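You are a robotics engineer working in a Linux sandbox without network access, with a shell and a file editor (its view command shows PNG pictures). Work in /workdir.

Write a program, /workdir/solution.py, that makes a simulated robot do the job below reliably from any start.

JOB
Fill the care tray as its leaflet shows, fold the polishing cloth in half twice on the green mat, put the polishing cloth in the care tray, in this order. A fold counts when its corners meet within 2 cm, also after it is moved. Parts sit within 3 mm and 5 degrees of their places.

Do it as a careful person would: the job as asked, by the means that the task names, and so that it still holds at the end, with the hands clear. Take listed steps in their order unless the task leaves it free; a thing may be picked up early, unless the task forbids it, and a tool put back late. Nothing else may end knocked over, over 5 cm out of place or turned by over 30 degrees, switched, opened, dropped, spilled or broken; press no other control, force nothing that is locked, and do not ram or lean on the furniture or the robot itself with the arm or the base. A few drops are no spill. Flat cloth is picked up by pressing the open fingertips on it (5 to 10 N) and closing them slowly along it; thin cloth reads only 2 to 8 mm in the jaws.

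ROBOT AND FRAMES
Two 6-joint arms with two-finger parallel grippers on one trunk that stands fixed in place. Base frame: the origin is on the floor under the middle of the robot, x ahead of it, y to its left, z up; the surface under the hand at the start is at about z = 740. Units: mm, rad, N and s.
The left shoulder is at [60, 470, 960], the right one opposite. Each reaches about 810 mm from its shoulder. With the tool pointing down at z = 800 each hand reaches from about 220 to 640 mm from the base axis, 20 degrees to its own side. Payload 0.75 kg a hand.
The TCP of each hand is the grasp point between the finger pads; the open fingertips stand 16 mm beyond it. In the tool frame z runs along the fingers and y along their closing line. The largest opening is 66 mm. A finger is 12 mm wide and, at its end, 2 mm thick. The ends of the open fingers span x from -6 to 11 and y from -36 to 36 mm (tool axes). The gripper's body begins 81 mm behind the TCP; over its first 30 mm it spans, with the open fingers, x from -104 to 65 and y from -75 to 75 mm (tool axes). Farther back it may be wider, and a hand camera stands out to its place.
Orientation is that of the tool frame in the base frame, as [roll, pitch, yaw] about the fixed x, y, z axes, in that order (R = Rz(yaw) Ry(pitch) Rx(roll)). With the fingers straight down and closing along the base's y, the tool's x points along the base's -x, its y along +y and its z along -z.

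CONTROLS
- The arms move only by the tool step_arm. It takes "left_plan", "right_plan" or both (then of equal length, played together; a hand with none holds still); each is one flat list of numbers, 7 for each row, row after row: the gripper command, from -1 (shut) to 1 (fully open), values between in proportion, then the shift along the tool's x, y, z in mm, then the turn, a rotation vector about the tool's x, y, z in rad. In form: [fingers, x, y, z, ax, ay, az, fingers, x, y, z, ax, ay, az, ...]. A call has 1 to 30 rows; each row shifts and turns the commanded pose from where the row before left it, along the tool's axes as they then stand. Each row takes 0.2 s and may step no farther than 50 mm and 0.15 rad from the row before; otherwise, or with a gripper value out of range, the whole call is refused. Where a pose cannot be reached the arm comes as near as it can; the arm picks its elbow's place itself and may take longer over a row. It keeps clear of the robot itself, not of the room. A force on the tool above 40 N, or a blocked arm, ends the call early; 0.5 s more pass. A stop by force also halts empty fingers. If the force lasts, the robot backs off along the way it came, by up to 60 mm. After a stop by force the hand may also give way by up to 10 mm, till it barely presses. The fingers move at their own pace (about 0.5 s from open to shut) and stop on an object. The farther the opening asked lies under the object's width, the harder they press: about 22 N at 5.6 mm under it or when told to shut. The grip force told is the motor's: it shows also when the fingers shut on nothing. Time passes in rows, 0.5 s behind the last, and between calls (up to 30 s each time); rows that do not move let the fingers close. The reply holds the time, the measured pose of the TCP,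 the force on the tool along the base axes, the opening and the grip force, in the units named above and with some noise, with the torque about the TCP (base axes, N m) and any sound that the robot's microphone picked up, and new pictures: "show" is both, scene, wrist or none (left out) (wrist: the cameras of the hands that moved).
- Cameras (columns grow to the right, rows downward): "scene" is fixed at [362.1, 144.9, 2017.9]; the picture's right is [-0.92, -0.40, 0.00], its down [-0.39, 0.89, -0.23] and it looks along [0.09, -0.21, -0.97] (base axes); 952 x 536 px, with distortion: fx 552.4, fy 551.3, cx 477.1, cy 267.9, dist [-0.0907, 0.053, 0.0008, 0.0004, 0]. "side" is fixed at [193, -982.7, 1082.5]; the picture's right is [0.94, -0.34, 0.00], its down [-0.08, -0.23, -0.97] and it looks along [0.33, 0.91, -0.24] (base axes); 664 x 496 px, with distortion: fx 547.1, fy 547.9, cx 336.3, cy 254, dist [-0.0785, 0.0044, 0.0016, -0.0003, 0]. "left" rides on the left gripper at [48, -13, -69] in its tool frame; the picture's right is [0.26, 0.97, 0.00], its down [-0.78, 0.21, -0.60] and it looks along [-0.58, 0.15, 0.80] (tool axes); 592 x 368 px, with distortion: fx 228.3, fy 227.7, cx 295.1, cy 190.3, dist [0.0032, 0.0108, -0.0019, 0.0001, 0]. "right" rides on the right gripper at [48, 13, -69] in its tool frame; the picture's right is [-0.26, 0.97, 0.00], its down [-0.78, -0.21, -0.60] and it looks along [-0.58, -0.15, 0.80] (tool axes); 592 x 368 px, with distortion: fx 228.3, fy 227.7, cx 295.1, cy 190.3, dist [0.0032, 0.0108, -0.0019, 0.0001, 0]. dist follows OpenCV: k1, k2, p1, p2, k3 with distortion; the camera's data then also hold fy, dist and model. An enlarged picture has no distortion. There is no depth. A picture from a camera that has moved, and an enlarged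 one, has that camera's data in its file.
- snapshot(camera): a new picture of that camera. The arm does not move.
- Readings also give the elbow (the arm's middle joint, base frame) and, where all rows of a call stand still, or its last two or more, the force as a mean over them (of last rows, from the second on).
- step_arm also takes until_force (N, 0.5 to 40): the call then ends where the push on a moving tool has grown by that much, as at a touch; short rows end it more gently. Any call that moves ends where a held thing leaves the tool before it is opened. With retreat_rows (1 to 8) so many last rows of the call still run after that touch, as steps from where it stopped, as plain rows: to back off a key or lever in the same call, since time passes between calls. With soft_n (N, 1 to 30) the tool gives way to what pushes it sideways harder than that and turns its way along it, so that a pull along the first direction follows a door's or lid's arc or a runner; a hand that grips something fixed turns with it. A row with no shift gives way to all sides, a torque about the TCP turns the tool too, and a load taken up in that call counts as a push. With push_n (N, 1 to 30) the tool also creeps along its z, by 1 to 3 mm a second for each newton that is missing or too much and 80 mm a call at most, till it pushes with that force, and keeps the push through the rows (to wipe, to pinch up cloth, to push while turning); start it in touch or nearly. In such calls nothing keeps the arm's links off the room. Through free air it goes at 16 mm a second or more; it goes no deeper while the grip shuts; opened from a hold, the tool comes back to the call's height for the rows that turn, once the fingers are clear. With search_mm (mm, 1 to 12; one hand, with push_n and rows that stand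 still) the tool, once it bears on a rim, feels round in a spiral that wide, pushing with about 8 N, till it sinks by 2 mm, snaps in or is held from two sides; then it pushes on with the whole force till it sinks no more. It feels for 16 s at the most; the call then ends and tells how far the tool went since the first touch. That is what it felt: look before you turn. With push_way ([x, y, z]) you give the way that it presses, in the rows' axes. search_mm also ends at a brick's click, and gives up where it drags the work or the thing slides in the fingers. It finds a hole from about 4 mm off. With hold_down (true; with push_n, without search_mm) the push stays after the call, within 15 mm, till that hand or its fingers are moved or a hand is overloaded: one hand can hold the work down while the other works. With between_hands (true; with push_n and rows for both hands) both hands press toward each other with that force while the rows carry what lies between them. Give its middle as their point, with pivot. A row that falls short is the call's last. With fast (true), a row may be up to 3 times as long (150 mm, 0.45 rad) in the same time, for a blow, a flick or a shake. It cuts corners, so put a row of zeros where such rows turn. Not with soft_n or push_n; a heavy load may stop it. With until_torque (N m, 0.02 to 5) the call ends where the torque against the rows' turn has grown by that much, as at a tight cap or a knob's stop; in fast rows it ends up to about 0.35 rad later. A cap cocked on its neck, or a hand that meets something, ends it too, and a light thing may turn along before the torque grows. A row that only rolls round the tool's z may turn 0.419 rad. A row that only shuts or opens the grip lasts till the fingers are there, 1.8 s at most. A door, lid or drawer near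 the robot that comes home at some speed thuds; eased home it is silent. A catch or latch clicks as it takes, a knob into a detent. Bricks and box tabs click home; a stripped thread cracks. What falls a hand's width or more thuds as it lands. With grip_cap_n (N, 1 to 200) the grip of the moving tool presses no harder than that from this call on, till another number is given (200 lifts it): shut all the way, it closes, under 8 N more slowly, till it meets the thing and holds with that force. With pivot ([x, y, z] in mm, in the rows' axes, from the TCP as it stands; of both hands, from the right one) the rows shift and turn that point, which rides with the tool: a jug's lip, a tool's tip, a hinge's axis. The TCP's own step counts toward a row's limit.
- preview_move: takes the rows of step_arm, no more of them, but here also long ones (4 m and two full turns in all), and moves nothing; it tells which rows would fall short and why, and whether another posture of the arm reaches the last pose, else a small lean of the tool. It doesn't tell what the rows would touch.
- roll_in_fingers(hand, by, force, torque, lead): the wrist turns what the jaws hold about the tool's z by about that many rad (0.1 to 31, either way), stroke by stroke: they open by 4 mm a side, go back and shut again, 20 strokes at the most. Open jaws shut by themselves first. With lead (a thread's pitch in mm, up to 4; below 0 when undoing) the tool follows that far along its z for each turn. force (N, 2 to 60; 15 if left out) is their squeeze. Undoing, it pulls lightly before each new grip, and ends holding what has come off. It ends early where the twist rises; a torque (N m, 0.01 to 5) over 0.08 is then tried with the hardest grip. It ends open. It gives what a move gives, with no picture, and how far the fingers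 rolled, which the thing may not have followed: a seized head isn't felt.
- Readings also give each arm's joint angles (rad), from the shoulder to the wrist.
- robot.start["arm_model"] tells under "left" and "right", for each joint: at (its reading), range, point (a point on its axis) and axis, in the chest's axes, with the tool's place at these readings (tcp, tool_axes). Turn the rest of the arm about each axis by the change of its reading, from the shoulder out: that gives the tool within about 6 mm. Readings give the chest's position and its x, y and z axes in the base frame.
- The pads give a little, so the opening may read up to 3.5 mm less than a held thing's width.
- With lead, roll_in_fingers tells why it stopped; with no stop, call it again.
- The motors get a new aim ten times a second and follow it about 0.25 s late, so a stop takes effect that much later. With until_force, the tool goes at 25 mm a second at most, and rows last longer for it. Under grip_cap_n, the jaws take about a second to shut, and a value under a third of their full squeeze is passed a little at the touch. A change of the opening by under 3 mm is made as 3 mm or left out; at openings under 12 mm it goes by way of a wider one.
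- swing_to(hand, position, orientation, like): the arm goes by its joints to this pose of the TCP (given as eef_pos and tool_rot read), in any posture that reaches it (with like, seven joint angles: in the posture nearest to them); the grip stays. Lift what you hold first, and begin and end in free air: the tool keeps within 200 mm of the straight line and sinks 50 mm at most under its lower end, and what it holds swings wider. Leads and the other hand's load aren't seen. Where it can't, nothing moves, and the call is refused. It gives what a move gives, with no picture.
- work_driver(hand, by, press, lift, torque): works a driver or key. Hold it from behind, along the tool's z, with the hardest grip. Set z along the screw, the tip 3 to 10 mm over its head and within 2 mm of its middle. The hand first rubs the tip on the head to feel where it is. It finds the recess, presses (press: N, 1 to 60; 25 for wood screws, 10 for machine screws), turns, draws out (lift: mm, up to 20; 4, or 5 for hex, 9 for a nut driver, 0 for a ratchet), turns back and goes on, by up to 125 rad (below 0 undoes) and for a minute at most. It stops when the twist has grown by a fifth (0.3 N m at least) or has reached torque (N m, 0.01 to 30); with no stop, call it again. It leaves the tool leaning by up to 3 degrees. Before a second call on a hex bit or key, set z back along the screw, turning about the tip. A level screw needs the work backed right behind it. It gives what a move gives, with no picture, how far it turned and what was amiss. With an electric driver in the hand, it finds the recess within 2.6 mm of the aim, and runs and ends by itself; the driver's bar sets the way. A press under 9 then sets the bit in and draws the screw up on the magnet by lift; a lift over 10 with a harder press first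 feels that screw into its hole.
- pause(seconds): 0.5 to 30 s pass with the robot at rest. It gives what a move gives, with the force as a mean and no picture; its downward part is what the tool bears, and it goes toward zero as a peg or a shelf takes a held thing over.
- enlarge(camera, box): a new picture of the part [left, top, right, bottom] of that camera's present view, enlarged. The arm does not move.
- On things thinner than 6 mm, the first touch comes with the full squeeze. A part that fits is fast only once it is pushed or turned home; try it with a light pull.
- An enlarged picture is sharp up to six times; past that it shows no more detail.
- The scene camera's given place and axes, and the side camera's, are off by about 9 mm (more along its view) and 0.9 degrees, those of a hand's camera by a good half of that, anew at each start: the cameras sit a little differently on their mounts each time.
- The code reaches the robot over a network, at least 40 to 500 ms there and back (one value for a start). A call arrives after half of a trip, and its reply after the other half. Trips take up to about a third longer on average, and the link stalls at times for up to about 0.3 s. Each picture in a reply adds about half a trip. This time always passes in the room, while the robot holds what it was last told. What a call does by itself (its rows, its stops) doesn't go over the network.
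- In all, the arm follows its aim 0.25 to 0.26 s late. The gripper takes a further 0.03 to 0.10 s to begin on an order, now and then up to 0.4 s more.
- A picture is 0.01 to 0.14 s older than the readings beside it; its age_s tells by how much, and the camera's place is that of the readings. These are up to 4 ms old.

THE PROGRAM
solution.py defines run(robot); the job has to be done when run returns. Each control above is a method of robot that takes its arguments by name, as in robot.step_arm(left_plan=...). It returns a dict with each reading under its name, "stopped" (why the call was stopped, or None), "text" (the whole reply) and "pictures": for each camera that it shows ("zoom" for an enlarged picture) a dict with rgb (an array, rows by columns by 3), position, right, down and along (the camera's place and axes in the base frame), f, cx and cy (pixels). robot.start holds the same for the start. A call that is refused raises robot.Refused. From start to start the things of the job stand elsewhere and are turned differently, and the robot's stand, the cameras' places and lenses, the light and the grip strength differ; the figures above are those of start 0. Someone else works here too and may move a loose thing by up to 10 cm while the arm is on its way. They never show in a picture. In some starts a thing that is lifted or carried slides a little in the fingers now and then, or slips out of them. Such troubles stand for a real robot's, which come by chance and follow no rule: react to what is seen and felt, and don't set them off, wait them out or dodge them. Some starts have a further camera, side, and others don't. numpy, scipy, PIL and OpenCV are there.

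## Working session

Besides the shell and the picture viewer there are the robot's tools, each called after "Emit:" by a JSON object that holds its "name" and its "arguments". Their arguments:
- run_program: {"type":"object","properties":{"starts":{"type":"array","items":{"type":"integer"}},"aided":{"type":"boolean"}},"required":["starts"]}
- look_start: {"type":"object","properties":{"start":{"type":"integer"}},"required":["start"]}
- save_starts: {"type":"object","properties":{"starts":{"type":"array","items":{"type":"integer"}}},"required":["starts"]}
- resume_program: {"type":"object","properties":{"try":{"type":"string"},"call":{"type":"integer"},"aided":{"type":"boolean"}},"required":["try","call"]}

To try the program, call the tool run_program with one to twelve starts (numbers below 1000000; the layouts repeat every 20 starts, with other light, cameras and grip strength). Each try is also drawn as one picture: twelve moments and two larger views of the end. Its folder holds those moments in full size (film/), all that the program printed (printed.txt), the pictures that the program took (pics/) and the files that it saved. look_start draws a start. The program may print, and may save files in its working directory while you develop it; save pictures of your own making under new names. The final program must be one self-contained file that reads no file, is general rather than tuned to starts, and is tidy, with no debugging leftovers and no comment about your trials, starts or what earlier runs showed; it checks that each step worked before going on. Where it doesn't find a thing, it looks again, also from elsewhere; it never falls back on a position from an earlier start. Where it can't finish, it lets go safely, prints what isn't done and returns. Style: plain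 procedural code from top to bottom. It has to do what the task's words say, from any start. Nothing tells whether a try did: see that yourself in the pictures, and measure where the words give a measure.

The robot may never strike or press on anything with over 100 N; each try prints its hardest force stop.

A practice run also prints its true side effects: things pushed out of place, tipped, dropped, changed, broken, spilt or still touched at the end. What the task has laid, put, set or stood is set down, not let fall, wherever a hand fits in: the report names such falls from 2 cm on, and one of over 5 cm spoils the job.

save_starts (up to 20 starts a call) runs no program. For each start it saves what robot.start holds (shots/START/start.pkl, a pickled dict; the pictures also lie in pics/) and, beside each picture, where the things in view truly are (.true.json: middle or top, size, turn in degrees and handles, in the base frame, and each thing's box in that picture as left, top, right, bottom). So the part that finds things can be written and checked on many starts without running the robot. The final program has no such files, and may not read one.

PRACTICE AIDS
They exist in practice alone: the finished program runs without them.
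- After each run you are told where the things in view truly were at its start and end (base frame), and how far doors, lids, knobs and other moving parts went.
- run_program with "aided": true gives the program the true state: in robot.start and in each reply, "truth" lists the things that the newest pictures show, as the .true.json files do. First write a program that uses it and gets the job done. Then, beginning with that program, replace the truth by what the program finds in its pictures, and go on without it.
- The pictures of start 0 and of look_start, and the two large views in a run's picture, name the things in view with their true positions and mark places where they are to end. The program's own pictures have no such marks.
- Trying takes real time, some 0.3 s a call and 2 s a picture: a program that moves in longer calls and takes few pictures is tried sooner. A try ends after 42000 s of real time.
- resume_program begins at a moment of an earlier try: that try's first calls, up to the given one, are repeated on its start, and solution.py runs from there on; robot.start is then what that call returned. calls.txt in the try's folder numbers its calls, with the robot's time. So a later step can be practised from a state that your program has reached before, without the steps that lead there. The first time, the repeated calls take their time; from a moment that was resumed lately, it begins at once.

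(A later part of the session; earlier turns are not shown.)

```bash
cd /workdir; cat s4_parts_eye.py
```

```text
# ---------------------------------------------------------------- seeing the parts
# A part's pose has its origin in the middle of its foot and z along its height.

def shape_of(name):
    return STAND if name == "stand" else PARTS[name]


def distance_to(name, pose, points):
    """Roughly how far these points lie outside that thing; below zero inside it."""
    shape, local = shape_of(name), (points - pose[:3, 3]) @ pose[:3, :3]
    height = local[..., 2]
    if "box" in shape:
        aside = (np.abs(local[..., :2]) - shape["box"]).max(-1)
    else:
        levels = np.array([piece[1:] for piece in shape["stack"]], float)
        aside = np.hypot(local[..., 0], local[..., 1]) - np.interp(height, levels[:, :2].ravel(), levels[:, 2:].ravel())
    return np.maximum(aside, np.maximum(-height, height - shape["height"]))


def pieces_of(name):
    """The thing as convex pieces: the colour and the corners of each."""
    shape = shape_of(name)
    if "box" in shape:
        (x, y), z = shape["box"], shape["height"]
        return [(shape["colour"], np.array([(i * x, j * y, k * z) for i in (-1, 1) for j in (-1, 1) for k in (0, 1)], float))]
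    return [(colour, np.vstack([ring(UP * low, lower, 16)[:, 0], ring(UP * high, upper, 16)[:, 0]]))
            for colour, low, high, lower, upper in shape["stack"]]


def own_outline(name, eye):
    """The edges and the limbs of a thing in its own frame, for a camera at `eye` in that frame."""
    shape, lines = shape_of(name), []
    if "box" in shape:
        corners = pieces_of(name)[0][1]
        for a, b in [(a, b) for a in range(8) for b in range(a) if a ^ b in (1, 2, 4)]:
            middle = (corners[a] + corners[b]) / 2
            lines.append(straight(corners[a], corners[b], unit(corners.mean(0) - middle),
                                  int(np.linalg.norm(corners[a] - corners[b]) / 3) + 2))
        return np.vstack(lines)
    below, was_facing = None, eye[2] < 0
    for colour, low, high, lower, upper in shape["stack"] + [(None, shape["height"], None, 0, 0)]:
        rim = ring(UP * low, max(lower, below[1]) if below else lower, 16 + int(shape["width"]))
        if colour:
            limb = (lower + (upper - lower) / (high - low) * (eye[2] - low)) / np.hypot(eye[0], eye[1])
            facing = -rim[:, 2] @ heading(bearing(eye)) > limb
            for sign in (-1, 1) if abs(limb) < 0.98 else ():
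                outward = heading(bearing(eye) + sign * np.arccos(limb))
                lines.append(straight(UP * low + lower * outward, UP * high + upper * outward, -outward, int((high - low) / 3)))
        else:
            facing = np.full(len(rim), eye[2] > low)
        lines.append(rim[(facing != was_facing) | facing & bool(colour and below and below[0] != colour)])
        below, was_facing = (colour, upper), facing
    return np.vstack(lines)


def visible_outline(w, view, name, pose):
    """Those rows of the thing's own outline that neither it, the tray nor another known thing covers."""
    eye = view.pose[:3, 3]
    outline = own_outline(name, carry(np.linalg.inv(pose), eye))
    points = carry(pose, outline[:, 0])
    rays = points[:, None] + unit(eye - points)[:, None] * np.r_[1:12, 12:130:3][:, None]
    in_tray = carry(np.linalg.inv(tray_pose(w)), points)
    sunk = (np.abs(in_tray[:, :2]) < TRAY_HALF).all(1) & (in_tray[:, 0] < INSERT_END) & (in_tray[:, 2] < INSERT_TOP - 1.5)
    free = (distance_to(name, pose, rays).min(1) > -0.25) & ~sunk
    for other, place in w.parts.items():
        if other != name:
            free &= distance_to(other, place, rays).min(1) > 1
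    return outline[free]


def pixels_per_mm(view, points):
    return view.focal[0] / np.maximum(20, (points - view.pose[:3, 3]) @ view.pose[:3, 2])


def fit_part(w, view, name, guess, spread, reach):
    """Fit a part's edges in a picture. `spread` holds, as columns, the twists by which it may be off.

    Bright or rounded things look a little larger or smaller than they are, so their swell is fitted too.
    Returns the pose and the share of its visible edges that were found where that pose has them."""
    pose, amounts = guess, np.zeros(spread.shape[1] + 1)

    def placed(outline):
        return carry_outline(pose, outline - 0.25 * amounts[-1] * outline[:, 2:] * [[1], [0], [0]])

    for width in reaches(reach * pixels_per_mm(view, guess[:3, 3])):
        outline = visible_outline(w, view, name, pose)
        if len(outline) < 10:
            return pose, 0.0
        pixels, normals, found, visible = find_edges(view, view.tint, placed(outline), width, 0.07)
        outline, pixels, normals = (rows[found & visible] for rows in (outline, pixels, normals))
        for scale in (width, width / 2, width / 3):
            points, _, inward = np.moveaxis(placed(outline), 1, 0)
            slopes, misses = edge_slopes(view, points, normals), ((pixels - project(view, points)) * normals).sum(1)
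            slopes = np.c_[twist_slopes(slopes, points, pose[:3, 3]) @ spread, -0.25 * (slopes * inward).sum(1)]
            amounts = amounts + robust_step(slopes, misses, max(scale, 1), np.eye(len(amounts)), amounts)[0]
            pose = nudged(guess, spread @ amounts[:-1])
    return pose, (np.abs(misses) < 0.6 + 0.4 * pixels_per_mm(view, points)).sum() / max(25, visible.sum())


def on_the_level(shift, swing=0.4):
    """The spread of a thing that may have shifted and turned on a level top."""
    return np.diag([shift, shift, 0.3, 0.002, 0.002, swing])


def learn_cast(w, view):
    """Take the mat's margin as that camera's measure of colour."""
    margin = carry(mat_pose(w), oblong(UP * MAT_TOP, np.subtract(MAT_HALF, 8), 60)[:, 0])
    tints = sample(np.where(view.hidden[..., None], np.float32(np.nan), view.tint), project(view, margin))
    w.casts[view.name] = np.nanmedian(tints, axis=0)


def likeness(w, view, colour):
    """How much each pixel looks like that colour, from 0 to 1."""
    if colour not in view.likeness:
        middle, width = COLOURS[colour]
        away = (((view.tint - w.casts[view.name] - middle) / width) ** 2).sum(-1)
        view.likeness[colour] = (np.exp(-away ** 2 / 40) * ~view.hidden).astype(np.float32)
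    return view.likeness[colour]


def paint(view, name, pose):
    """Weights for each of the thing's colours, high on it and negative just around it, and their top left pixel."""
    pieces, level = pieces_of(name), carry(np.linalg.inv(pose), view.pose[:3, 3])[2]
    pieces.sort(key=lambda piece: -abs(piece[1][:, 2].mean() - level))
    hulls = [project(view, carry(pose, corners)) for _, corners in pieces]
    margin = int(4 * pixels_per_mm(view, pose[:3, 3])) + 1
    corner = np.vstack(hulls).min(0).astype(int) - margin
    labels = np.zeros((np.vstack(hulls).max(0).astype(int) + margin + 1 - corner)[::-1], np.uint8)
    colours = sorted({colour for colour, _ in pieces})
    for (colour, _), hull in zip(pieces, hulls):
        cv2.fillConvexPoly(labels, cv2.convexHull((hull - corner).round().astype(np.int32)), 1 + colours.index(colour))
    outside, weights, total = ndimage.distance_transform_edt(labels == 0) > margin / 4, {}, 1e-9
    for index, colour in enumerate(colours, 1):
        inside = labels == index
        if colour in COLOURS and inside.any():
            around, size = outside & (ndimage.distance_transform_edt(~inside) < margin), np.sqrt(inside.sum())
            weights[colour] = inside / size - around * size / max(around.sum(), 2.5 * size * margin)
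            total += size
    return {colour: (weight / total).astype(np.float32) for colour, weight in weights.items()}, corner


def point_under(view, pixel, height):
    """The point at that height which an enlarged picture shows at this pixel."""
    ray = view.pose[:3, :3] @ np.r_[(pixel - view.centre) / view.focal, 1]
    return view.pose[:3, 3] + ray * (height - view.pose[2, 3]) / ray[2]


def match_colours(w, view, name, pose, reach):
    """Slide the thing's colours over the picture, up to `reach` mm from this pose: the best score and pose."""
    weights, corner = paint(view, name, pose)
    reach, scores = int(reach * pixels_per_mm(view, pose[:3, 3])), 0
    for colour, weight in weights.items():
        window = cv2.warpAffine(likeness(w, view, colour), np.c_[np.eye(2), reach - corner],
                                tuple(int(size + 2 * reach) for size in weight.shape[::-1]))
        scores = scores + cv2.matchTemplate(window, weight, cv2.TM_CCORR)
    shift = np.array(np.unravel_index(scores.argmax(), scores.shape)[::-1]) - reach
    middle = carry(pose, UP * 0.6 * shape_of(name)["height"])
    return scores.max(), shifted(pose, point_under(view, project(view, middle) + shift, middle[2]) - middle)


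def ground_under(w, point):
    """The point of the bench, mat or tray that lies under this one."""
    on_mat, in_tray = (carry(np.linalg.inv(pose), point)[:2] for pose in (mat_pose(w), tray_pose(w)))
    height = CLOTH_TOP if (np.abs(on_mat) < MAT_HALF).all() else 0
    if (np.abs(in_tray) < TRAY_HALF).all():
        height = INSERT_TOP if in_tray[0] < INSERT_END else TRAY_FLOOR
    return np.array([point[0], point[1], bench_z(w) + height])


def standing(name, spot):
    return [frame(spot, turn(UP * yaw)) for yaw in ANY_TURN[:12 if "box" in shape_of(name) else 1]]


def lying(name, spot):
    shape = PARTS[name]
    rests = zip((0, np.pi / 2), shape["box"]) if "box" in shape else [(0, shape["width"] / 2)]
    return [frame(spot + UP * rise, turn(UP * yaw) @ turn([0, -np.pi / 2, 0]) @ turn(UP * roll)) @ frame(UP * -shape["height"] / 2)
            for roll, rise in rests for yaw in ANY_TURN]


def middle_of(name, pose):
    return carry(pose, UP * shape_of(name)["height"] / 2)


def in_view(view, name, pose):
    return (np.abs(project(view, middle_of(name, pose)) / view.rgb.shape[1::-1] - 0.5) < 0.8).all()


def is_possible(w, name, pose):
    """Whether the thing could be there: neither in the tray's wall nor in another thing."""
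    middle = middle_of(name, pose)
    local = carry(np.linalg.inv(tray_pose(w)), middle)
    in_wall = -TRAY_WALL - 4 < (np.abs(local[:2]) - TRAY_HALF).max() < 4 and local[2] < TRAY_TOP + 4
    return not in_wall and all(distance_to(other, place, middle) > 2 for other, place in w.parts.items() if other != name)


def search(w, view, name, guesses, reach):
    """A score of at most 1 and the likeliest pose of the thing within `reach` mm of one of these guesses.

    A pen's colour may not stand out from its stand, so there its edges suffice. Places where a hand has missed the thing score less."""
    in_stand = [w.parts["stand"] @ frame((0, y, 4)) for y in (-40, 40)] if "pen" in name and "stand" in w.parts else []
    rough = sorted((match_colours(w, view, name, pose, reach) for pose in guesses if in_view(view, name, pose)), key=lambda found: -found[0])
    best, tried = (0.0, None), []
    for least, pose in [(0.4, pose) for pose in in_stand if in_view(view, name, pose)] + [(0.0, pose) for _, pose in rough]:
        middle = middle_of(name, pose)
        if len(tried) < 10 and is_possible(w, name, pose) and sum(np.linalg.norm(middle - other) < 30 for other in tried) < 3:
            tried.append(middle)
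            pose, edges = fit_part(w, view, name, pose if least else match_colours(w, view, name, pose, 10)[1], on_the_level(3), 3)
            score = np.sqrt(max(least, match_colours(w, view, name, pose, 0)[0]) * edges) * is_possible(w, name, pose)
            score *= 0.6 ** sum(missed == name and np.linalg.norm(place - middle) < 15 for missed, place in w.misses)
            best = max(best, (score, pose), key=lambda found: found[0])
    return best
```

```bash
cd /workdir; cat s5_parts.py
```

```text
# ---------------------------------------------------------------- keeping clear

def solid(corners, step):
    """Points that fill a block whose 8 corners are ordered as a 2 x 2 x 2 array."""
    corners = np.reshape(corners, (2, 2, 2, 3)).astype(float)
    shares = [np.linspace(0, 1, 2 + int(np.linalg.norm(np.diff(corners, axis=k), axis=-1).max() / step)) for k in range(3)]
    return np.einsum("ia,jb,kc,abcd->ijkd", *[np.c_[1 - share, share] for share in shares], corners, optimize=True).reshape(-1, 3)


def hand_points(gap):
    body = [[(x, y, z) for x in xs for y in ys for z in zs] for xs, ys, zs in HAND_BODY]
    return np.vstack([solid(block, 7) for block in finger_blocks(gap)] + [solid(block, 12) for block in body])


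def corners_of(name, pose):
    return carry(pose, np.vstack([corners for _, corners in pieces_of(name)]))


def moving_points(w, hand):
    """Points of the hand and of the part that it holds, in the tip frame."""
    arm, points = w.arms[hand], hand_points(max(w.arms[hand].gap, w.reading[hand + "_finger_gap"]))
    return np.vstack([points, corners_of(arm.holds, arm.held)]) if arm.holds else points


def room_around(w, points, apart_from=None):
    """How near these points come to the bench, the tray or a known thing. Room below counts fourfold."""
    local = carry(np.linalg.inv(tray_pose(w)), points)
    beyond, height = (np.abs(local[:, :2]) - TRAY_HALF).max(1), local[:, 2]
    rim = np.maximum(np.abs(beyond + TRAY_WALL / 2) - TRAY_WALL / 2, height - TRAY_TOP)
    insert = np.maximum(np.maximum(beyond, local[:, 0] - INSERT_END), 4 * (height - INSERT_TOP))
    return min([rim.min(), insert.min(), 4 * height.min()] +
               [distance_to(name, pose, points).min() for name, pose in w.parts.items() if name != apart_from])


def roll_of(w, hand, pose):
    """How far the wrist is turned away from straight ahead."""
    return wrap(bearing(pose[:3, 1]) - np.pi / 2 - bearing(pose[:3, 3] - w.arms[hand].shoulder))


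def way_between(w, hand, start, end):
    """Poses from start to end, with the wrist turning the way that its range allows."""
    yaws = [bearing(pose[:3, 3] - w.arms[hand].shoulder) + roll_of(w, hand, pose) for pose in (start, end)]
    first, last = (turn(-UP * yaw) @ pose[:3, :3] for yaw, pose in zip(yaws, (start, end)))
    return [frame(start[:3, 3] + share * (end[:3, 3] - start[:3, 3]),
                  turn(UP * np.interp(share, (0, 1), yaws)) @ turn(share * turn_of(last @ first.T)) @ first)
            for share in np.linspace(0, 1, 25)]


def travel(w, hand, goal, stride=30.0):
    """Come down on a pose, by a way just high enough that the hand and its load pass over everything."""
    points, way = moving_points(w, hand), way_between(w, hand, true_pose(w, hand), shifted(goal, UP * 20))
    lows = [carry(pose, points)[:, 2].min() - bench_z(w) for pose in way]
    for level in range(22, 220, 10):
        lifted = [shifted(pose, UP * max(0, level - low)) for pose, low in zip(way, lows)]
        if all(room_around(w, carry(pose, points)) > 16 for pose in lifted):
            break
    glide(w, {hand: lifted + [goal]}, stride)


def park(w, hand):
    if np.linalg.norm(difference(park_pose(w, hand), true_pose(w, hand))[:3]) > 60:
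        travel(w, hand, park_pose(w, hand), 45)


def rise(w, hand, height):
    """Go straight up till the tip is that far above the bench."""
    pose = true_pose(w, hand)
    if pose[2, 3] < bench_z(w) + height - 5:
        glide(w, {hand: [shifted(pose, UP * (bench_z(w) + height - pose[2, 3]))]}, 18)


# ---------------------------------------------------------------- choosing how to hold a part
# A hold is the part's pose in the tip frame.

def like_places(name, pose, price=0.0):
    """This pose with the part turned about its height in every way that leaves it as it was."""
    return [(price, pose @ frame(0, turn(UP * angle))) for angle in ANY_TURN[::12 if "box" in PARTS[name] else 1]]


def standing_places(name, spot):
    """Ways to stand a part on this spot. A stick is best turned so that it faces both arms."""
    return [(8 * ("box" in PARTS[name]) * abs(wrap(yaw - np.pi / 4, np.pi / 2)), frame(spot, turn(UP * yaw))) for yaw in ANY_TURN]


def lying_places(w, hand, name, spot):
    """Ways to lay a part on this spot with its top toward that arm, which can then stand it up."""
    toward = bearing(w.arms[hand].shoulder - spot)
    return [(4 * abs(wrap(bearing(pose[:3, 2]) - toward)), pose @ frame(0, turn(UP * roll)))
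            for pose in lying(name, spot) for roll in (0, np.pi) if abs(wrap(bearing(pose[:3, 2]) - toward)) < 0.7]


def width_in(name, held):
    shape = PARTS[name]
    if "box" in shape:
        return 2 * np.abs(held[1, :2]) @ shape["box"]
    return shape["width"]


def gripped(name, held):
    """The hold once the jaws have centred the part and set it square between them."""
    angle = bearing(held[1, :2])
    angle -= wrap(angle, np.pi / 2) if "box" in PARTS[name] else 0
    pivot = carry(held, UP * -(held[:3, 3] @ held[:3, 2]))
    squaring = turn(np.cross(held[:3, :3] @ heading(angle), [0, 1, 0]))
    return frame(pivot * [1, 0, 1], squaring) @ frame(-pivot) @ held


def ways_to_hold(name, upright):
    """Holds with their prices. A lying part is held aslant, so that the hand can stand it up."""
    shape = PARTS[name]
    sides = [(side + off, 25 * abs(off)) for side in (0, np.pi / 2) for off in (0, -0.3, 0.3)] if "box" in shape else [(0, 0)]
    leans = (12, 0, 20, 28, 36, 44, -12, -24) if upright else (56, 48, 64, 76, 90, 104, 120, 132, -48, -56, -70, -90, -110, -130)
    for side, price in sides:
        for rank, height in enumerate(shape["grips"]):
            for lean in leans:
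                axes = hand_axes(side, np.radians(lean))
                grip = frame(UP * height + (6 if upright else 2.5) * axes[:, 2], axes)
                yield price + 2 * rank + abs(abs(lean) - leans[0]) / 8 + 2 * (lean < 0), np.linalg.inv(grip)


def best_place(w, hand, name, held, places, opening):
    """Of these priced poses of a held part, the one that suits the hand best, and its whole price."""
    options, best, points = [], (np.inf, None), hand_points(min(OPEN, width_in(name, held) + opening))
    for price, place in places:
        pose = place @ np.linalg.inv(held)
        if abs(pose[2, 1]) < 0.15 and pose[2, 2] < -0.2:
            spare = min(reach_to_spare(w, hand, near) for near in (pose, shifted(pose, UP * 90), outlook_for(name, place, pose)))
            if spare > 8:
                options.append((price + roll_of(w, hand, pose) ** 2 + max(0, 45 - spare) ** 2 / 200, place, pose))
    for price, place, pose in sorted(options, key=lambda option: option[0]):
        room = room_around(w, carry(pose, points), name) if price < best[0] else 0
        if room > 1.5:
            best = min(best, (price + max(0, 10 - room) ** 2 / 4, place), key=lambda pair: pair[0])
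    return best


def choose_hold(w, hand, name, goals):
    """The price of bringing a part to one of these poses, the best hold, and the part's pose as turned for it."""
    best = (np.inf, None, None)
    for price, held in sorted(ways_to_hold(name, w.parts[name][2, 2] > 0.9), key=lambda way: way[0]):
        if price < best[0]:
            taking, place = best_place(w, hand, name, held, like_places(name, w.parts[name]), 16)
            if price + taking < best[0]:
                putting = best_place(w, hand, name, gripped(name, held), goals, 9)[0]
                best = min(best, (price + taking + putting, held, place), key=lambda plan: plan[0])
    return best


# ---------------------------------------------------------------- finding the parts

def spots_around(w, middle, half, step):
    return [ground_under(w, point) for point in ground_grid(middle, half, step, 0).reshape(-1, 3)]


def look_at_spots(w, camera, spots, margin):
    return look(w, camera, np.vstack([np.add(spots, (x, y, z)) for x in (-margin, margin) for y in (-margin, margin) for z in (0, 90)]))


def guesses_at(w, name, spots, stances):
    in_hole = [hole_pose(w, name)] if name in PARTS and name in w.parts else []
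    return in_hole + [pose for spot in spots for stance in stances for pose in stance(name, spot)]


def hunt(w, name):
    """Look for a thing all over the bench, standing or fallen: from above, then through the hands' cameras."""
    stances, best = (standing,) if name == "stand" else (standing, lying), (0.0, None)
    last = w.parts[name][:3, 3] if name in w.parts else carry(mat_pose(w), (0, 300, 0))
    areas = [last] + sorted((carry(mat_pose(w), (x, y, 0)) for x in (-90, 190) for y in (-420, -140, 140, 420)),
                            key=lambda area: np.linalg.norm(area - last))
    for area in areas:
        spots = spots_around(w, area, (100, 100), 100)
        found = search(w, look_at_spots(w, "scene", spots, 70), name, guesses_at(w, name, spots, stances), 60)
        best = max(best, found, key=lambda found: found[0])
        note('   hunt', name, area, round(found[0], 2), None if found[1] is None else found[1][:3, 2:].T.ravel())
        if best[0] > 0.62:
            return best[1]
    for area in areas[:5] if best[1] is None else [best[1][:3, 3]] + areas[:4]:
        hand = "left" if area[1] > 0 else "right"
        way = (area - w.arms[hand].shoulder) * [1, 1, 0]
        outlook = w.arms[hand].shoulder + unit(way) * np.clip(np.linalg.norm(way) - 90, 260, 530)
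        travel(w, hand, frame([*outlook[:2], bench_z(w) + 190], hand_axes(bearing(way))), 45)
        view = look(w, hand)
        score, pose = search(w, view, name, guesses_at(w, name, spots_around(w, area, (120, 120), 60), stances), 35)
        note('   hunt', hand, name, area, round(score, 2), None if pose is None else pose[:3, 2:].T.ravel())
        park(w, hand)
        if score > 0.62:
            return pose
    if best[0] < 0.45:
        raise Stuck(f"the {name} was not found")
    return best[1]


def find_parts(w):
    """Make sure of every part that is not in the tray or in a hand, where it was or else anew."""
    zone = spots_around(w, carry(mat_pose(w), (40, 330, 0)), (220, 165), 110)
    names = [name for name in reversed(PARTS) if name not in w.seated and name not in [arm.holds for arm in w.arms.values()]]
    if "stand" not in w.parts:
        view, names = look_at_spots(w, "scene", zone, 50), ["stand"] + names
    elif names:
        view = look_at_spots(w, "scene", [w.parts[name][:3, 3] for name in names], 60)
    lost = []
    for name in names:
        if name in w.parts:
            score, pose = search(w, view, name, [w.parts[name]], 5)
        else:
            score, pose = search(w, view, name, guesses_at(w, name, [] if "pen" in name else zone, (standing,)), 70)
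        note('   seen', name, round(score, 2), '' if name not in w.parts or pose is None else (pose - w.parts[name])[:3, 3])
        if score > (0.36 if name in w.parts or "pen" in name else 0.5):
            w.parts[name] = pose
        else:
            lost.append(name)
    for name in lost:
        w.parts[name] = hunt(w, name)


def relay_spot(w, name):
    """A free, even place that both hands reach well. A pen may topple on the cloth, so it needs the bare mat."""
    grid, radius = carry(mat_pose(w), ground_grid((0, 0), MAT_HALF, 2, MAT_TOP)), PARTS[name]["width"] / 2
    cloth = is_cloth(w, look(w, "scene", grid[::20, ::20].reshape(-1, 3)), grid)
    cloth = ndimage.binary_fill_holes(ndimage.binary_opening(cloth, iterations=2))
    bare, covered = (2 * ndimage.distance_transform_edt(np.pad(mask, 1))[1:-1, 1:-1] for mask in (~cloth, cloth))
    prices = np.max([np.linalg.norm(grid - arm.shoulder, axis=2) for arm in w.arms.values()], axis=0) + np.abs(grid[..., 1]) / 4
    prices += 1.2 * np.maximum(0, w.state[0] - MAT_HALF[0] + 70 - grid[..., 0])
    prices += np.where(cloth, 250 * ("pen" in name) + 8 * np.maximum(0, radius + 18 - covered), 12 * np.maximum(0, radius + 12 - bare))
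    best = (np.inf, None)
    for index in np.argsort(prices, axis=None):
        index = np.unravel_index(index, prices.shape)
        if prices[index] > best[0]:
            break
        price = prices[index] + 3 * max(0, 70 - room_around(w, grid[index][None] + UP * 30, name))
        best = min(best, (price, grid[index] + UP * (CLOTH_TOP - MAT_TOP) * cloth[index]), key=lambda pair: pair[0])
    return best[1]


def see_tray(w):
    """See where the tray is now, with both hands out of the way."""
    for hand in HANDS:
        park(w, hand)
    before = tray_pose(w)
    if not track_tray(w) and not track_tray(w):
        raise Stuck("the care tray was not found")
    note('   tray', difference(tray_pose(w), before)[[0, 1, 5]] * [1, 1, 57])


# ---------------------------------------------------------------- taking and setting down

def look_at_part(w, hand, name, pose, margin=14.0):
    return look(w, hand, np.vstack([corners_of(name, pose) + margin * heading(k * np.pi / 2) for k in range(4)]))


def best_fit(w, view, name, guesses, spread, reach, trust=0.0):
    """The fit from the first guess, unless it is poor and another one is better: by `trust`, and more the farther off it is."""
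    def merit(fit):
        change = middle_of(name, fit[0]) - middle_of(name, guesses[0]), 60 * (fit[0] - guesses[0])[:3, 2]
        return fit[1] - trust * (1 + np.linalg.norm(change, axis=1).sum() / 13)

    first = fit_part(w, view, name, guesses[0], spread, reach)
    if first[1] > 0.72:
        return first
    other = max((fit_part(w, view, name, guess, spread, reach) for guess in guesses[1:]), key=merit)
    return other if merit(other) > first[1] else first


def outlook_for(name, pose, grip):
    """The pose above a grip from which the hand's camera has the part in view."""
    return shifted(grip, (corners_of(name, pose)[:, 2].max() + 18 - grip[2, 3]) * (UP - grip[:3, 2] * [1, 1, 0]))


def take(w, hand, name, held):
    """Look at a part from close by, come down on it and grip it."""
    arm, pose = w.arms[hand], w.parts[name]
    grip = pose @ np.linalg.inv(held)
    arm.gap = min(OPEN, width_in(name, held) + 16)
    outlook = outlook_for(name, pose, grip)
    while room_around(w, carry(outlook, moving_points(w, hand))) < 10:
        outlook = shifted(outlook, UP * 10)
    travel(w, hand, outlook, 40)
    view, guesses = look_at_part(w, hand, name, pose), [pose] + [shifted(pose, 7 * heading(angle)) for angle in ANY_TURN[::4]]
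    pose, edges = best_fit(w, view, name, guesses, np.diag([4, 4, 1.2, 0.02, 0.02, 0.3]), 6)
    if edges < 0.55:
        pose, edges = best_fit(w, view, name, [shifted(guesses[0], UP * 3)] + guesses, np.diag([4, 4, 2.2, 0.04, 0.04, 0.3]), 6)
    note(name, hand, 'moved', difference(pose, w.parts[name])[:3], round(edges, 2), 'lean', np.degrees(np.arccos(-grip[2, 2])).round(), 'yaw', np.degrees(bearing(grip[:3, 1]) - np.pi / 2).round(), 'spare', round(reach_to_spare(w, hand, grip)), 'room', round(room_around(w, carry(grip, moving_points(w, hand)), name), 1))
    if edges < (0.35 if any(missed == name for missed, _ in w.misses) else 0.5):
        w.misses.append((name, middle_of(name, w.parts[name])))
        raise Setback(f"the {name} is not where it was")
    w.parts[name], grip = pose, pose @ np.linalg.inv(held)
    travel(w, hand, shifted(grip, UP * 14), 20)
    for attempt in range(3):
        glide(w, {hand: [grip]}, 6)
        miss = carry(np.linalg.inv(grip), true_pose(w, hand)[:3, 3])
        note('   miss', miss)
        if np.abs(miss).max() < 3.5 or attempt == 2:
            break
        glide(w, {hand: [shifted(grip, UP * 30), shifted(grip, UP * 14)]}, 8)
    opening, width = arm.gap, width_in(name, gripped(name, held))
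    set_gap(w, {hand: np.r_[np.linspace(opening, width - 2, 5), 0, 0]})
    gap = w.reading[hand + "_finger_gap"]
    note('   shut', _state(w, [hand]))
    if not width - 5 < gap < width + 3:
        set_gap(w, {hand: [opening] * 2})
        raise Setback(f"the {hand} hand did not get the {name}")
    arm.holds, arm.load, arm.held = name, gap, gripped(name, np.linalg.inv(true_pose(w, hand)) @ w.parts.pop(name))


def check_hold(w, hand, view=None):
    """See how the part sits in the fingers. It may have slid or swung about the pads, but that has to show clearly."""
    arm = w.arms[hand]
    view = view or look_at_part(w, hand, arm.holds, true_pose(w, hand) @ arm.held, 20)
    check_grip(w, hand)
    tip = view.pose @ np.linalg.inv(arm.lens)
    pads, guess = carry(tip, (0, 0, -8)), tip @ arm.held
    spread = np.c_[np.kron(np.eye(2), tip[:3, :3]) * [0.5, 0.5, 0.5, 0.015, 0.035, 0.02], np.r_[2 * UP, 0, 0, 0]]
    spread[:3] += np.cross(spread[3:].T, guess[:3, 3] - pads).T
    guesses = [frame(pads - UP * slide, turn(tip[:3, 1] * swing)) @ frame(-pads) @ guess
               for swing in (0, 0.13, -0.13, 0.26, -0.26) for slide in (0, 6, 12, -6)]
    pose, edges = best_fit(w, view, arm.holds, guesses, spread, 3, 0.13)
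    note('   hold', (np.linalg.inv(tip) @ pose - arm.held)[:3, 3], 'tilt', np.degrees(np.cross(guess[:3, 2], pose[:3, 2]) @ tip[:3, :3]), round(edges, 2))
    if edges > 0.4:
        arm.held = np.linalg.inv(tip) @ pose


def let_go(w, hand, opening):
    arm, gap = w.arms[hand], w.reading[hand + "_finger_gap"]
    w.parts[arm.holds], arm.holds = true_pose(w, hand) @ arm.held, None
    set_gap(w, {hand: np.minimum(OPEN, gap + np.array([-3, 0, 3, opening, opening]))})


def foot_of(w, hand):
    return true_pose(w, hand) @ w.arms[hand].held


def set_down(w, hand, places):
    """Set the held part down in one of these poses. The hand goes on till the ground holds it up, so that nothing is let fall."""
    arm, name = w.arms[hand], w.arms[hand].holds
    place = best_place(w, hand, name, arm.held, places, 9)[1]
    if place is None:
        place = foot_of(w, hand)
        place = shifted(place, places[0][1][:3, 3] - place[:3, 3] + UP * (place[2, 3] - corners_of(name, place)[:, 2].min()))

    def over(height):
        return shifted(place, UP * height) @ np.linalg.inv(arm.held)

    travel(w, hand, over(18))
    check_hold(w, hand)
    glide(w, {hand: [over(18), over(8)]}, 6)
    for depth, highest in ((2.5, 0.5), (4, 2), (6, np.inf), (11, np.inf), (18, np.inf)):
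        touched = glide(w, {hand: [over(-depth)]}, 2.5, until_force=6)
        note('   down', touched, (foot_of(w, hand) - place)[:3, 3], np.degrees(np.cross(place[:3, 2], foot_of(w, hand)[:3, 2])), _state(w, [hand]))
        if 1 - depth < foot_of(w, hand)[2, 3] - place[2, 3] < highest:
            break
    let_go(w, hand, min(26, 9 + room_around(w, carry(true_pose(w, hand), moving_points(w, hand)))))
    w.parts[name] = shifted(place, (w.parts[name] - place)[:3, 3] * [1, 1, 0])
    rise(w, hand, PARTS[name]["height"] + 25)


def look_at_hole(w, name):
    """From one picture, see how the part sits in the right hand and where exactly its hole is."""
    mouth = carry(hole_pose(w, name), UP * HOLE_DEPTH)
    view = look(w, "right", np.vstack([ring(mouth, 50, 8)[:, 0], carry(foot_of(w, "right"), UP * [[0], [PARTS[name]["height"] + 4]])]))
    check_hold(w, "right", view)
    for other, place in [*w.parts.items(), (name, foot_of(w, "right"))]:
        for _, corners in pieces_of(other):
            hide(view, carry(place, corners), 3)
    w.spread[TRAY, TRAY] += np.diag([2.0, 2.0, 0.008]) ** 2
    before = hole_pose(w, name)[:3, 3] - true_pose(w, 'right')[:3, 3]
    found = calibrate(w, view, ["holes"], 7 * pixels_per_mm(view, mouth))
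    note('   holes', found, hole_pose(w, name)[:3, 3] - true_pose(w, 'right')[:3, 3] - before)
    return found


def is_seated(w, name):
    """Look whether the part under the right hand sits down in its hole, and note where it is."""
    place = hole_pose(w, name)
    guesses = [shifted(place, UP * height) for height in (0, 10, HOLE_DEPTH)]
    view = look_at_part(w, "right", name, place)
    pose, edges = best_fit(w, view, name, guesses, np.diag([0.7, 0.7, 1.0, 0.02, 0.02, 0.03]), 3)
    note('   SEAT', name, difference(pose, place)[:3], np.degrees(np.arccos(pose[2, 2])).round(1), round(edges, 2))
    if edges < 0.42 or pose[2, 3] > place[2, 3] + 5:
        w.parts[name] = pose if edges > 0.55 else w.parts[name]
        return False
    w.seated.append(name)
    w.parts[name] = place
    return True


def go_over_hole(w, name):
    above = carry(hole_pose(w, name), UP * (PARTS[name]["height"] + 35))
    travel(w, "right", frame(above, hand_axes(bearing(above - w.arms["right"].shoulder), 0.2)))


def seat(w, name):
    """Put the part in the right hand into its hole. Returns whether it went in.

    The hand tilts a little on its way down, so that all joints keep running and none sticks."""
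    hand, arm = "right", w.arms["right"]
    place = best_place(w, hand, name, arm.held, like_places(name, hole_pose(w, name)), 9)[1]
    if place is None:
        return False
    spin, errors, allowance = np.linalg.inv(hole_pose(w, name)) @ place, [], np.zeros(3)
    tilts = [0.003 * heading(bearing(place[:3, 3] - arm.shoulder) + angle) for angle in ANY_TURN[3::6]]

    def over(height, tilt=np.zeros(3)):
        twist = np.r_[allowance + UP * (HOLE_DEPTH + height), tilt * max(height, -5)]
        return nudged(hole_pose(w, name) @ spin, twist) @ np.linalg.inv(arm.held)

    def miss():
        return (foot_of(w, hand) - hole_pose(w, name))[:3, 3]

    for attempt in range(6):
        camera_side = over(0)[:3, 0]
        for height in (22, 45):
            travel(w, hand, shifted(over(height), -(22 + (33 + height) * camera_side[2]) * camera_side * [1, 1, 0]))
            if look_at_hole(w, name):
                break
        else:
            raise Setback(f"the hole for the {name} is not where it was")
        joints = joints_for(w, hand, over(0), read_joints(w, hand))
        tilt = max(tilts, key=lambda tilt: np.abs(joints_for(w, hand, over(15, tilt), joints) - joints)[:5].min())
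        glide(w, {hand: [over(max(30, height), tilt), over(12, tilt)]}, 8)
        glide(w, {hand: [over(level, tilt) for level in (0, -5, -HOLE_DEPTH - 4)]}, 3, until_force=3.5)
        note('   went', miss(), w.reading['right_force'])
        if min(abs(miss()[2]), abs(miss()[2] - HOLE_DEPTH)) > 3:
            glide(w, {hand: [shifted(true_pose(w, hand), -UP * max(7, miss()[2] + 4))]}, 3, until_force=5)
            note('   more', miss(), w.reading['right_force'])
        if miss()[2] < 4:
            check_hold(w, hand)
        if -8 < miss()[2] < 4:
            let_go(w, hand, 9)
            rise(w, hand, PARTS[name]["height"] + 25)
            if not is_seated(w, name):
                raise Setback(f"the {name} does not sit in its hole")
            return True
        errors.append((miss() - allowance) * [1, 1, 0])
        allowance = 0.25 * attempt * heading(2.4 * attempt) - np.sum(errors, axis=0) / (len(errors) + 1.5)
        glide(w, {hand: [shifted(true_pose(w, hand), UP * (HOLE_DEPTH + 22 - miss()[2]))]}, 7)
    return False


def stand_for_right(w, name, spot):
    """Stand a part on the spot. A fallen one may first have to be laid there the other way round."""
    for laying in (False, True):
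        goals = {hand: lying_places(w, hand, name, spot) if laying else standing_places(name, spot) for hand in HANDS}
        plans = {hand: choose_hold(w, hand, name, goals[hand]) for hand in HANDS}
        hand = min(HANDS, key=lambda hand: plans[hand][0])
        if plans[hand][1] is not None:
            _, held, w.parts[name] = plans[hand]
            take(w, hand, name, held)
            set_down(w, hand, goals[hand])
            if laying:
                raise Setback(f"the {name} had to be turned round")
            return
    w.misses.append((name, middle_of(name, w.parts[name])))
    raise Setback(f"the {name} seems to be out of reach")


def bring_to_tray(w, name):
    """Take a part with the right hand and seat it. One out of its reach is first stood on the mat for it."""
    see_tray(w)
    find_parts(w)
    spot, goals = relay_spot(w, name), like_places(name, hole_pose(w, name))
    if name in w.parts and w.parts[name][2, 2] > 0.9 and np.linalg.norm((w.parts[name] - hole_pose(w, name))[:2, 3]) < 16:
        go_over_hole(w, name)
        if is_seated(w, name):
            return
    if w.arms["left"].holds:
        set_down(w, "left", standing_places(name, spot))
    elif not w.arms["right"].holds and (w.parts[name][2, 2] < 0.9 or choose_hold(w, "right", name, goals)[0] > 5):
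        stand_for_right(w, name, spot)
    park(w, "left")
    if not w.arms["right"].holds:
        _, held, place = choose_hold(w, "right", name, goals)
        if held is None:
            raise Setback(f"the right hand has no hold on the {name}")
        w.parts[name] = place
        take(w, "right", name, held)
    if not seat(w, name):
        set_down(w, "right", standing_places(name, spot))
        raise Setback(f"the {name} did not go into its hole")


def check_tray(w):
    """Make sure that all parts still sit in their holes: from above, and in doubt from close by. Put in again what does not."""
    see_tray(w)
    view = look_at_spots(w, "scene", [hole_pose(w, name)[:3, 3] for name in PARTS], 30)
    shown = {name: fit_part(w, view, name, hole_pose(w, name), on_the_level(1, 0.02), 2)[1] for name in w.seated}
    note('   TRAY', np.array(list(shown.values())))
    for name in PARTS:
        if shown.get(name, 1) < 0.55:
            w.seated.remove(name)
            go_over_hole(w, name)
            is_seated(w, name)
        if name not in w.seated:
            bring_to_tray(w, name)
            raise Setback(f"the {name} had come out of its hole")
```

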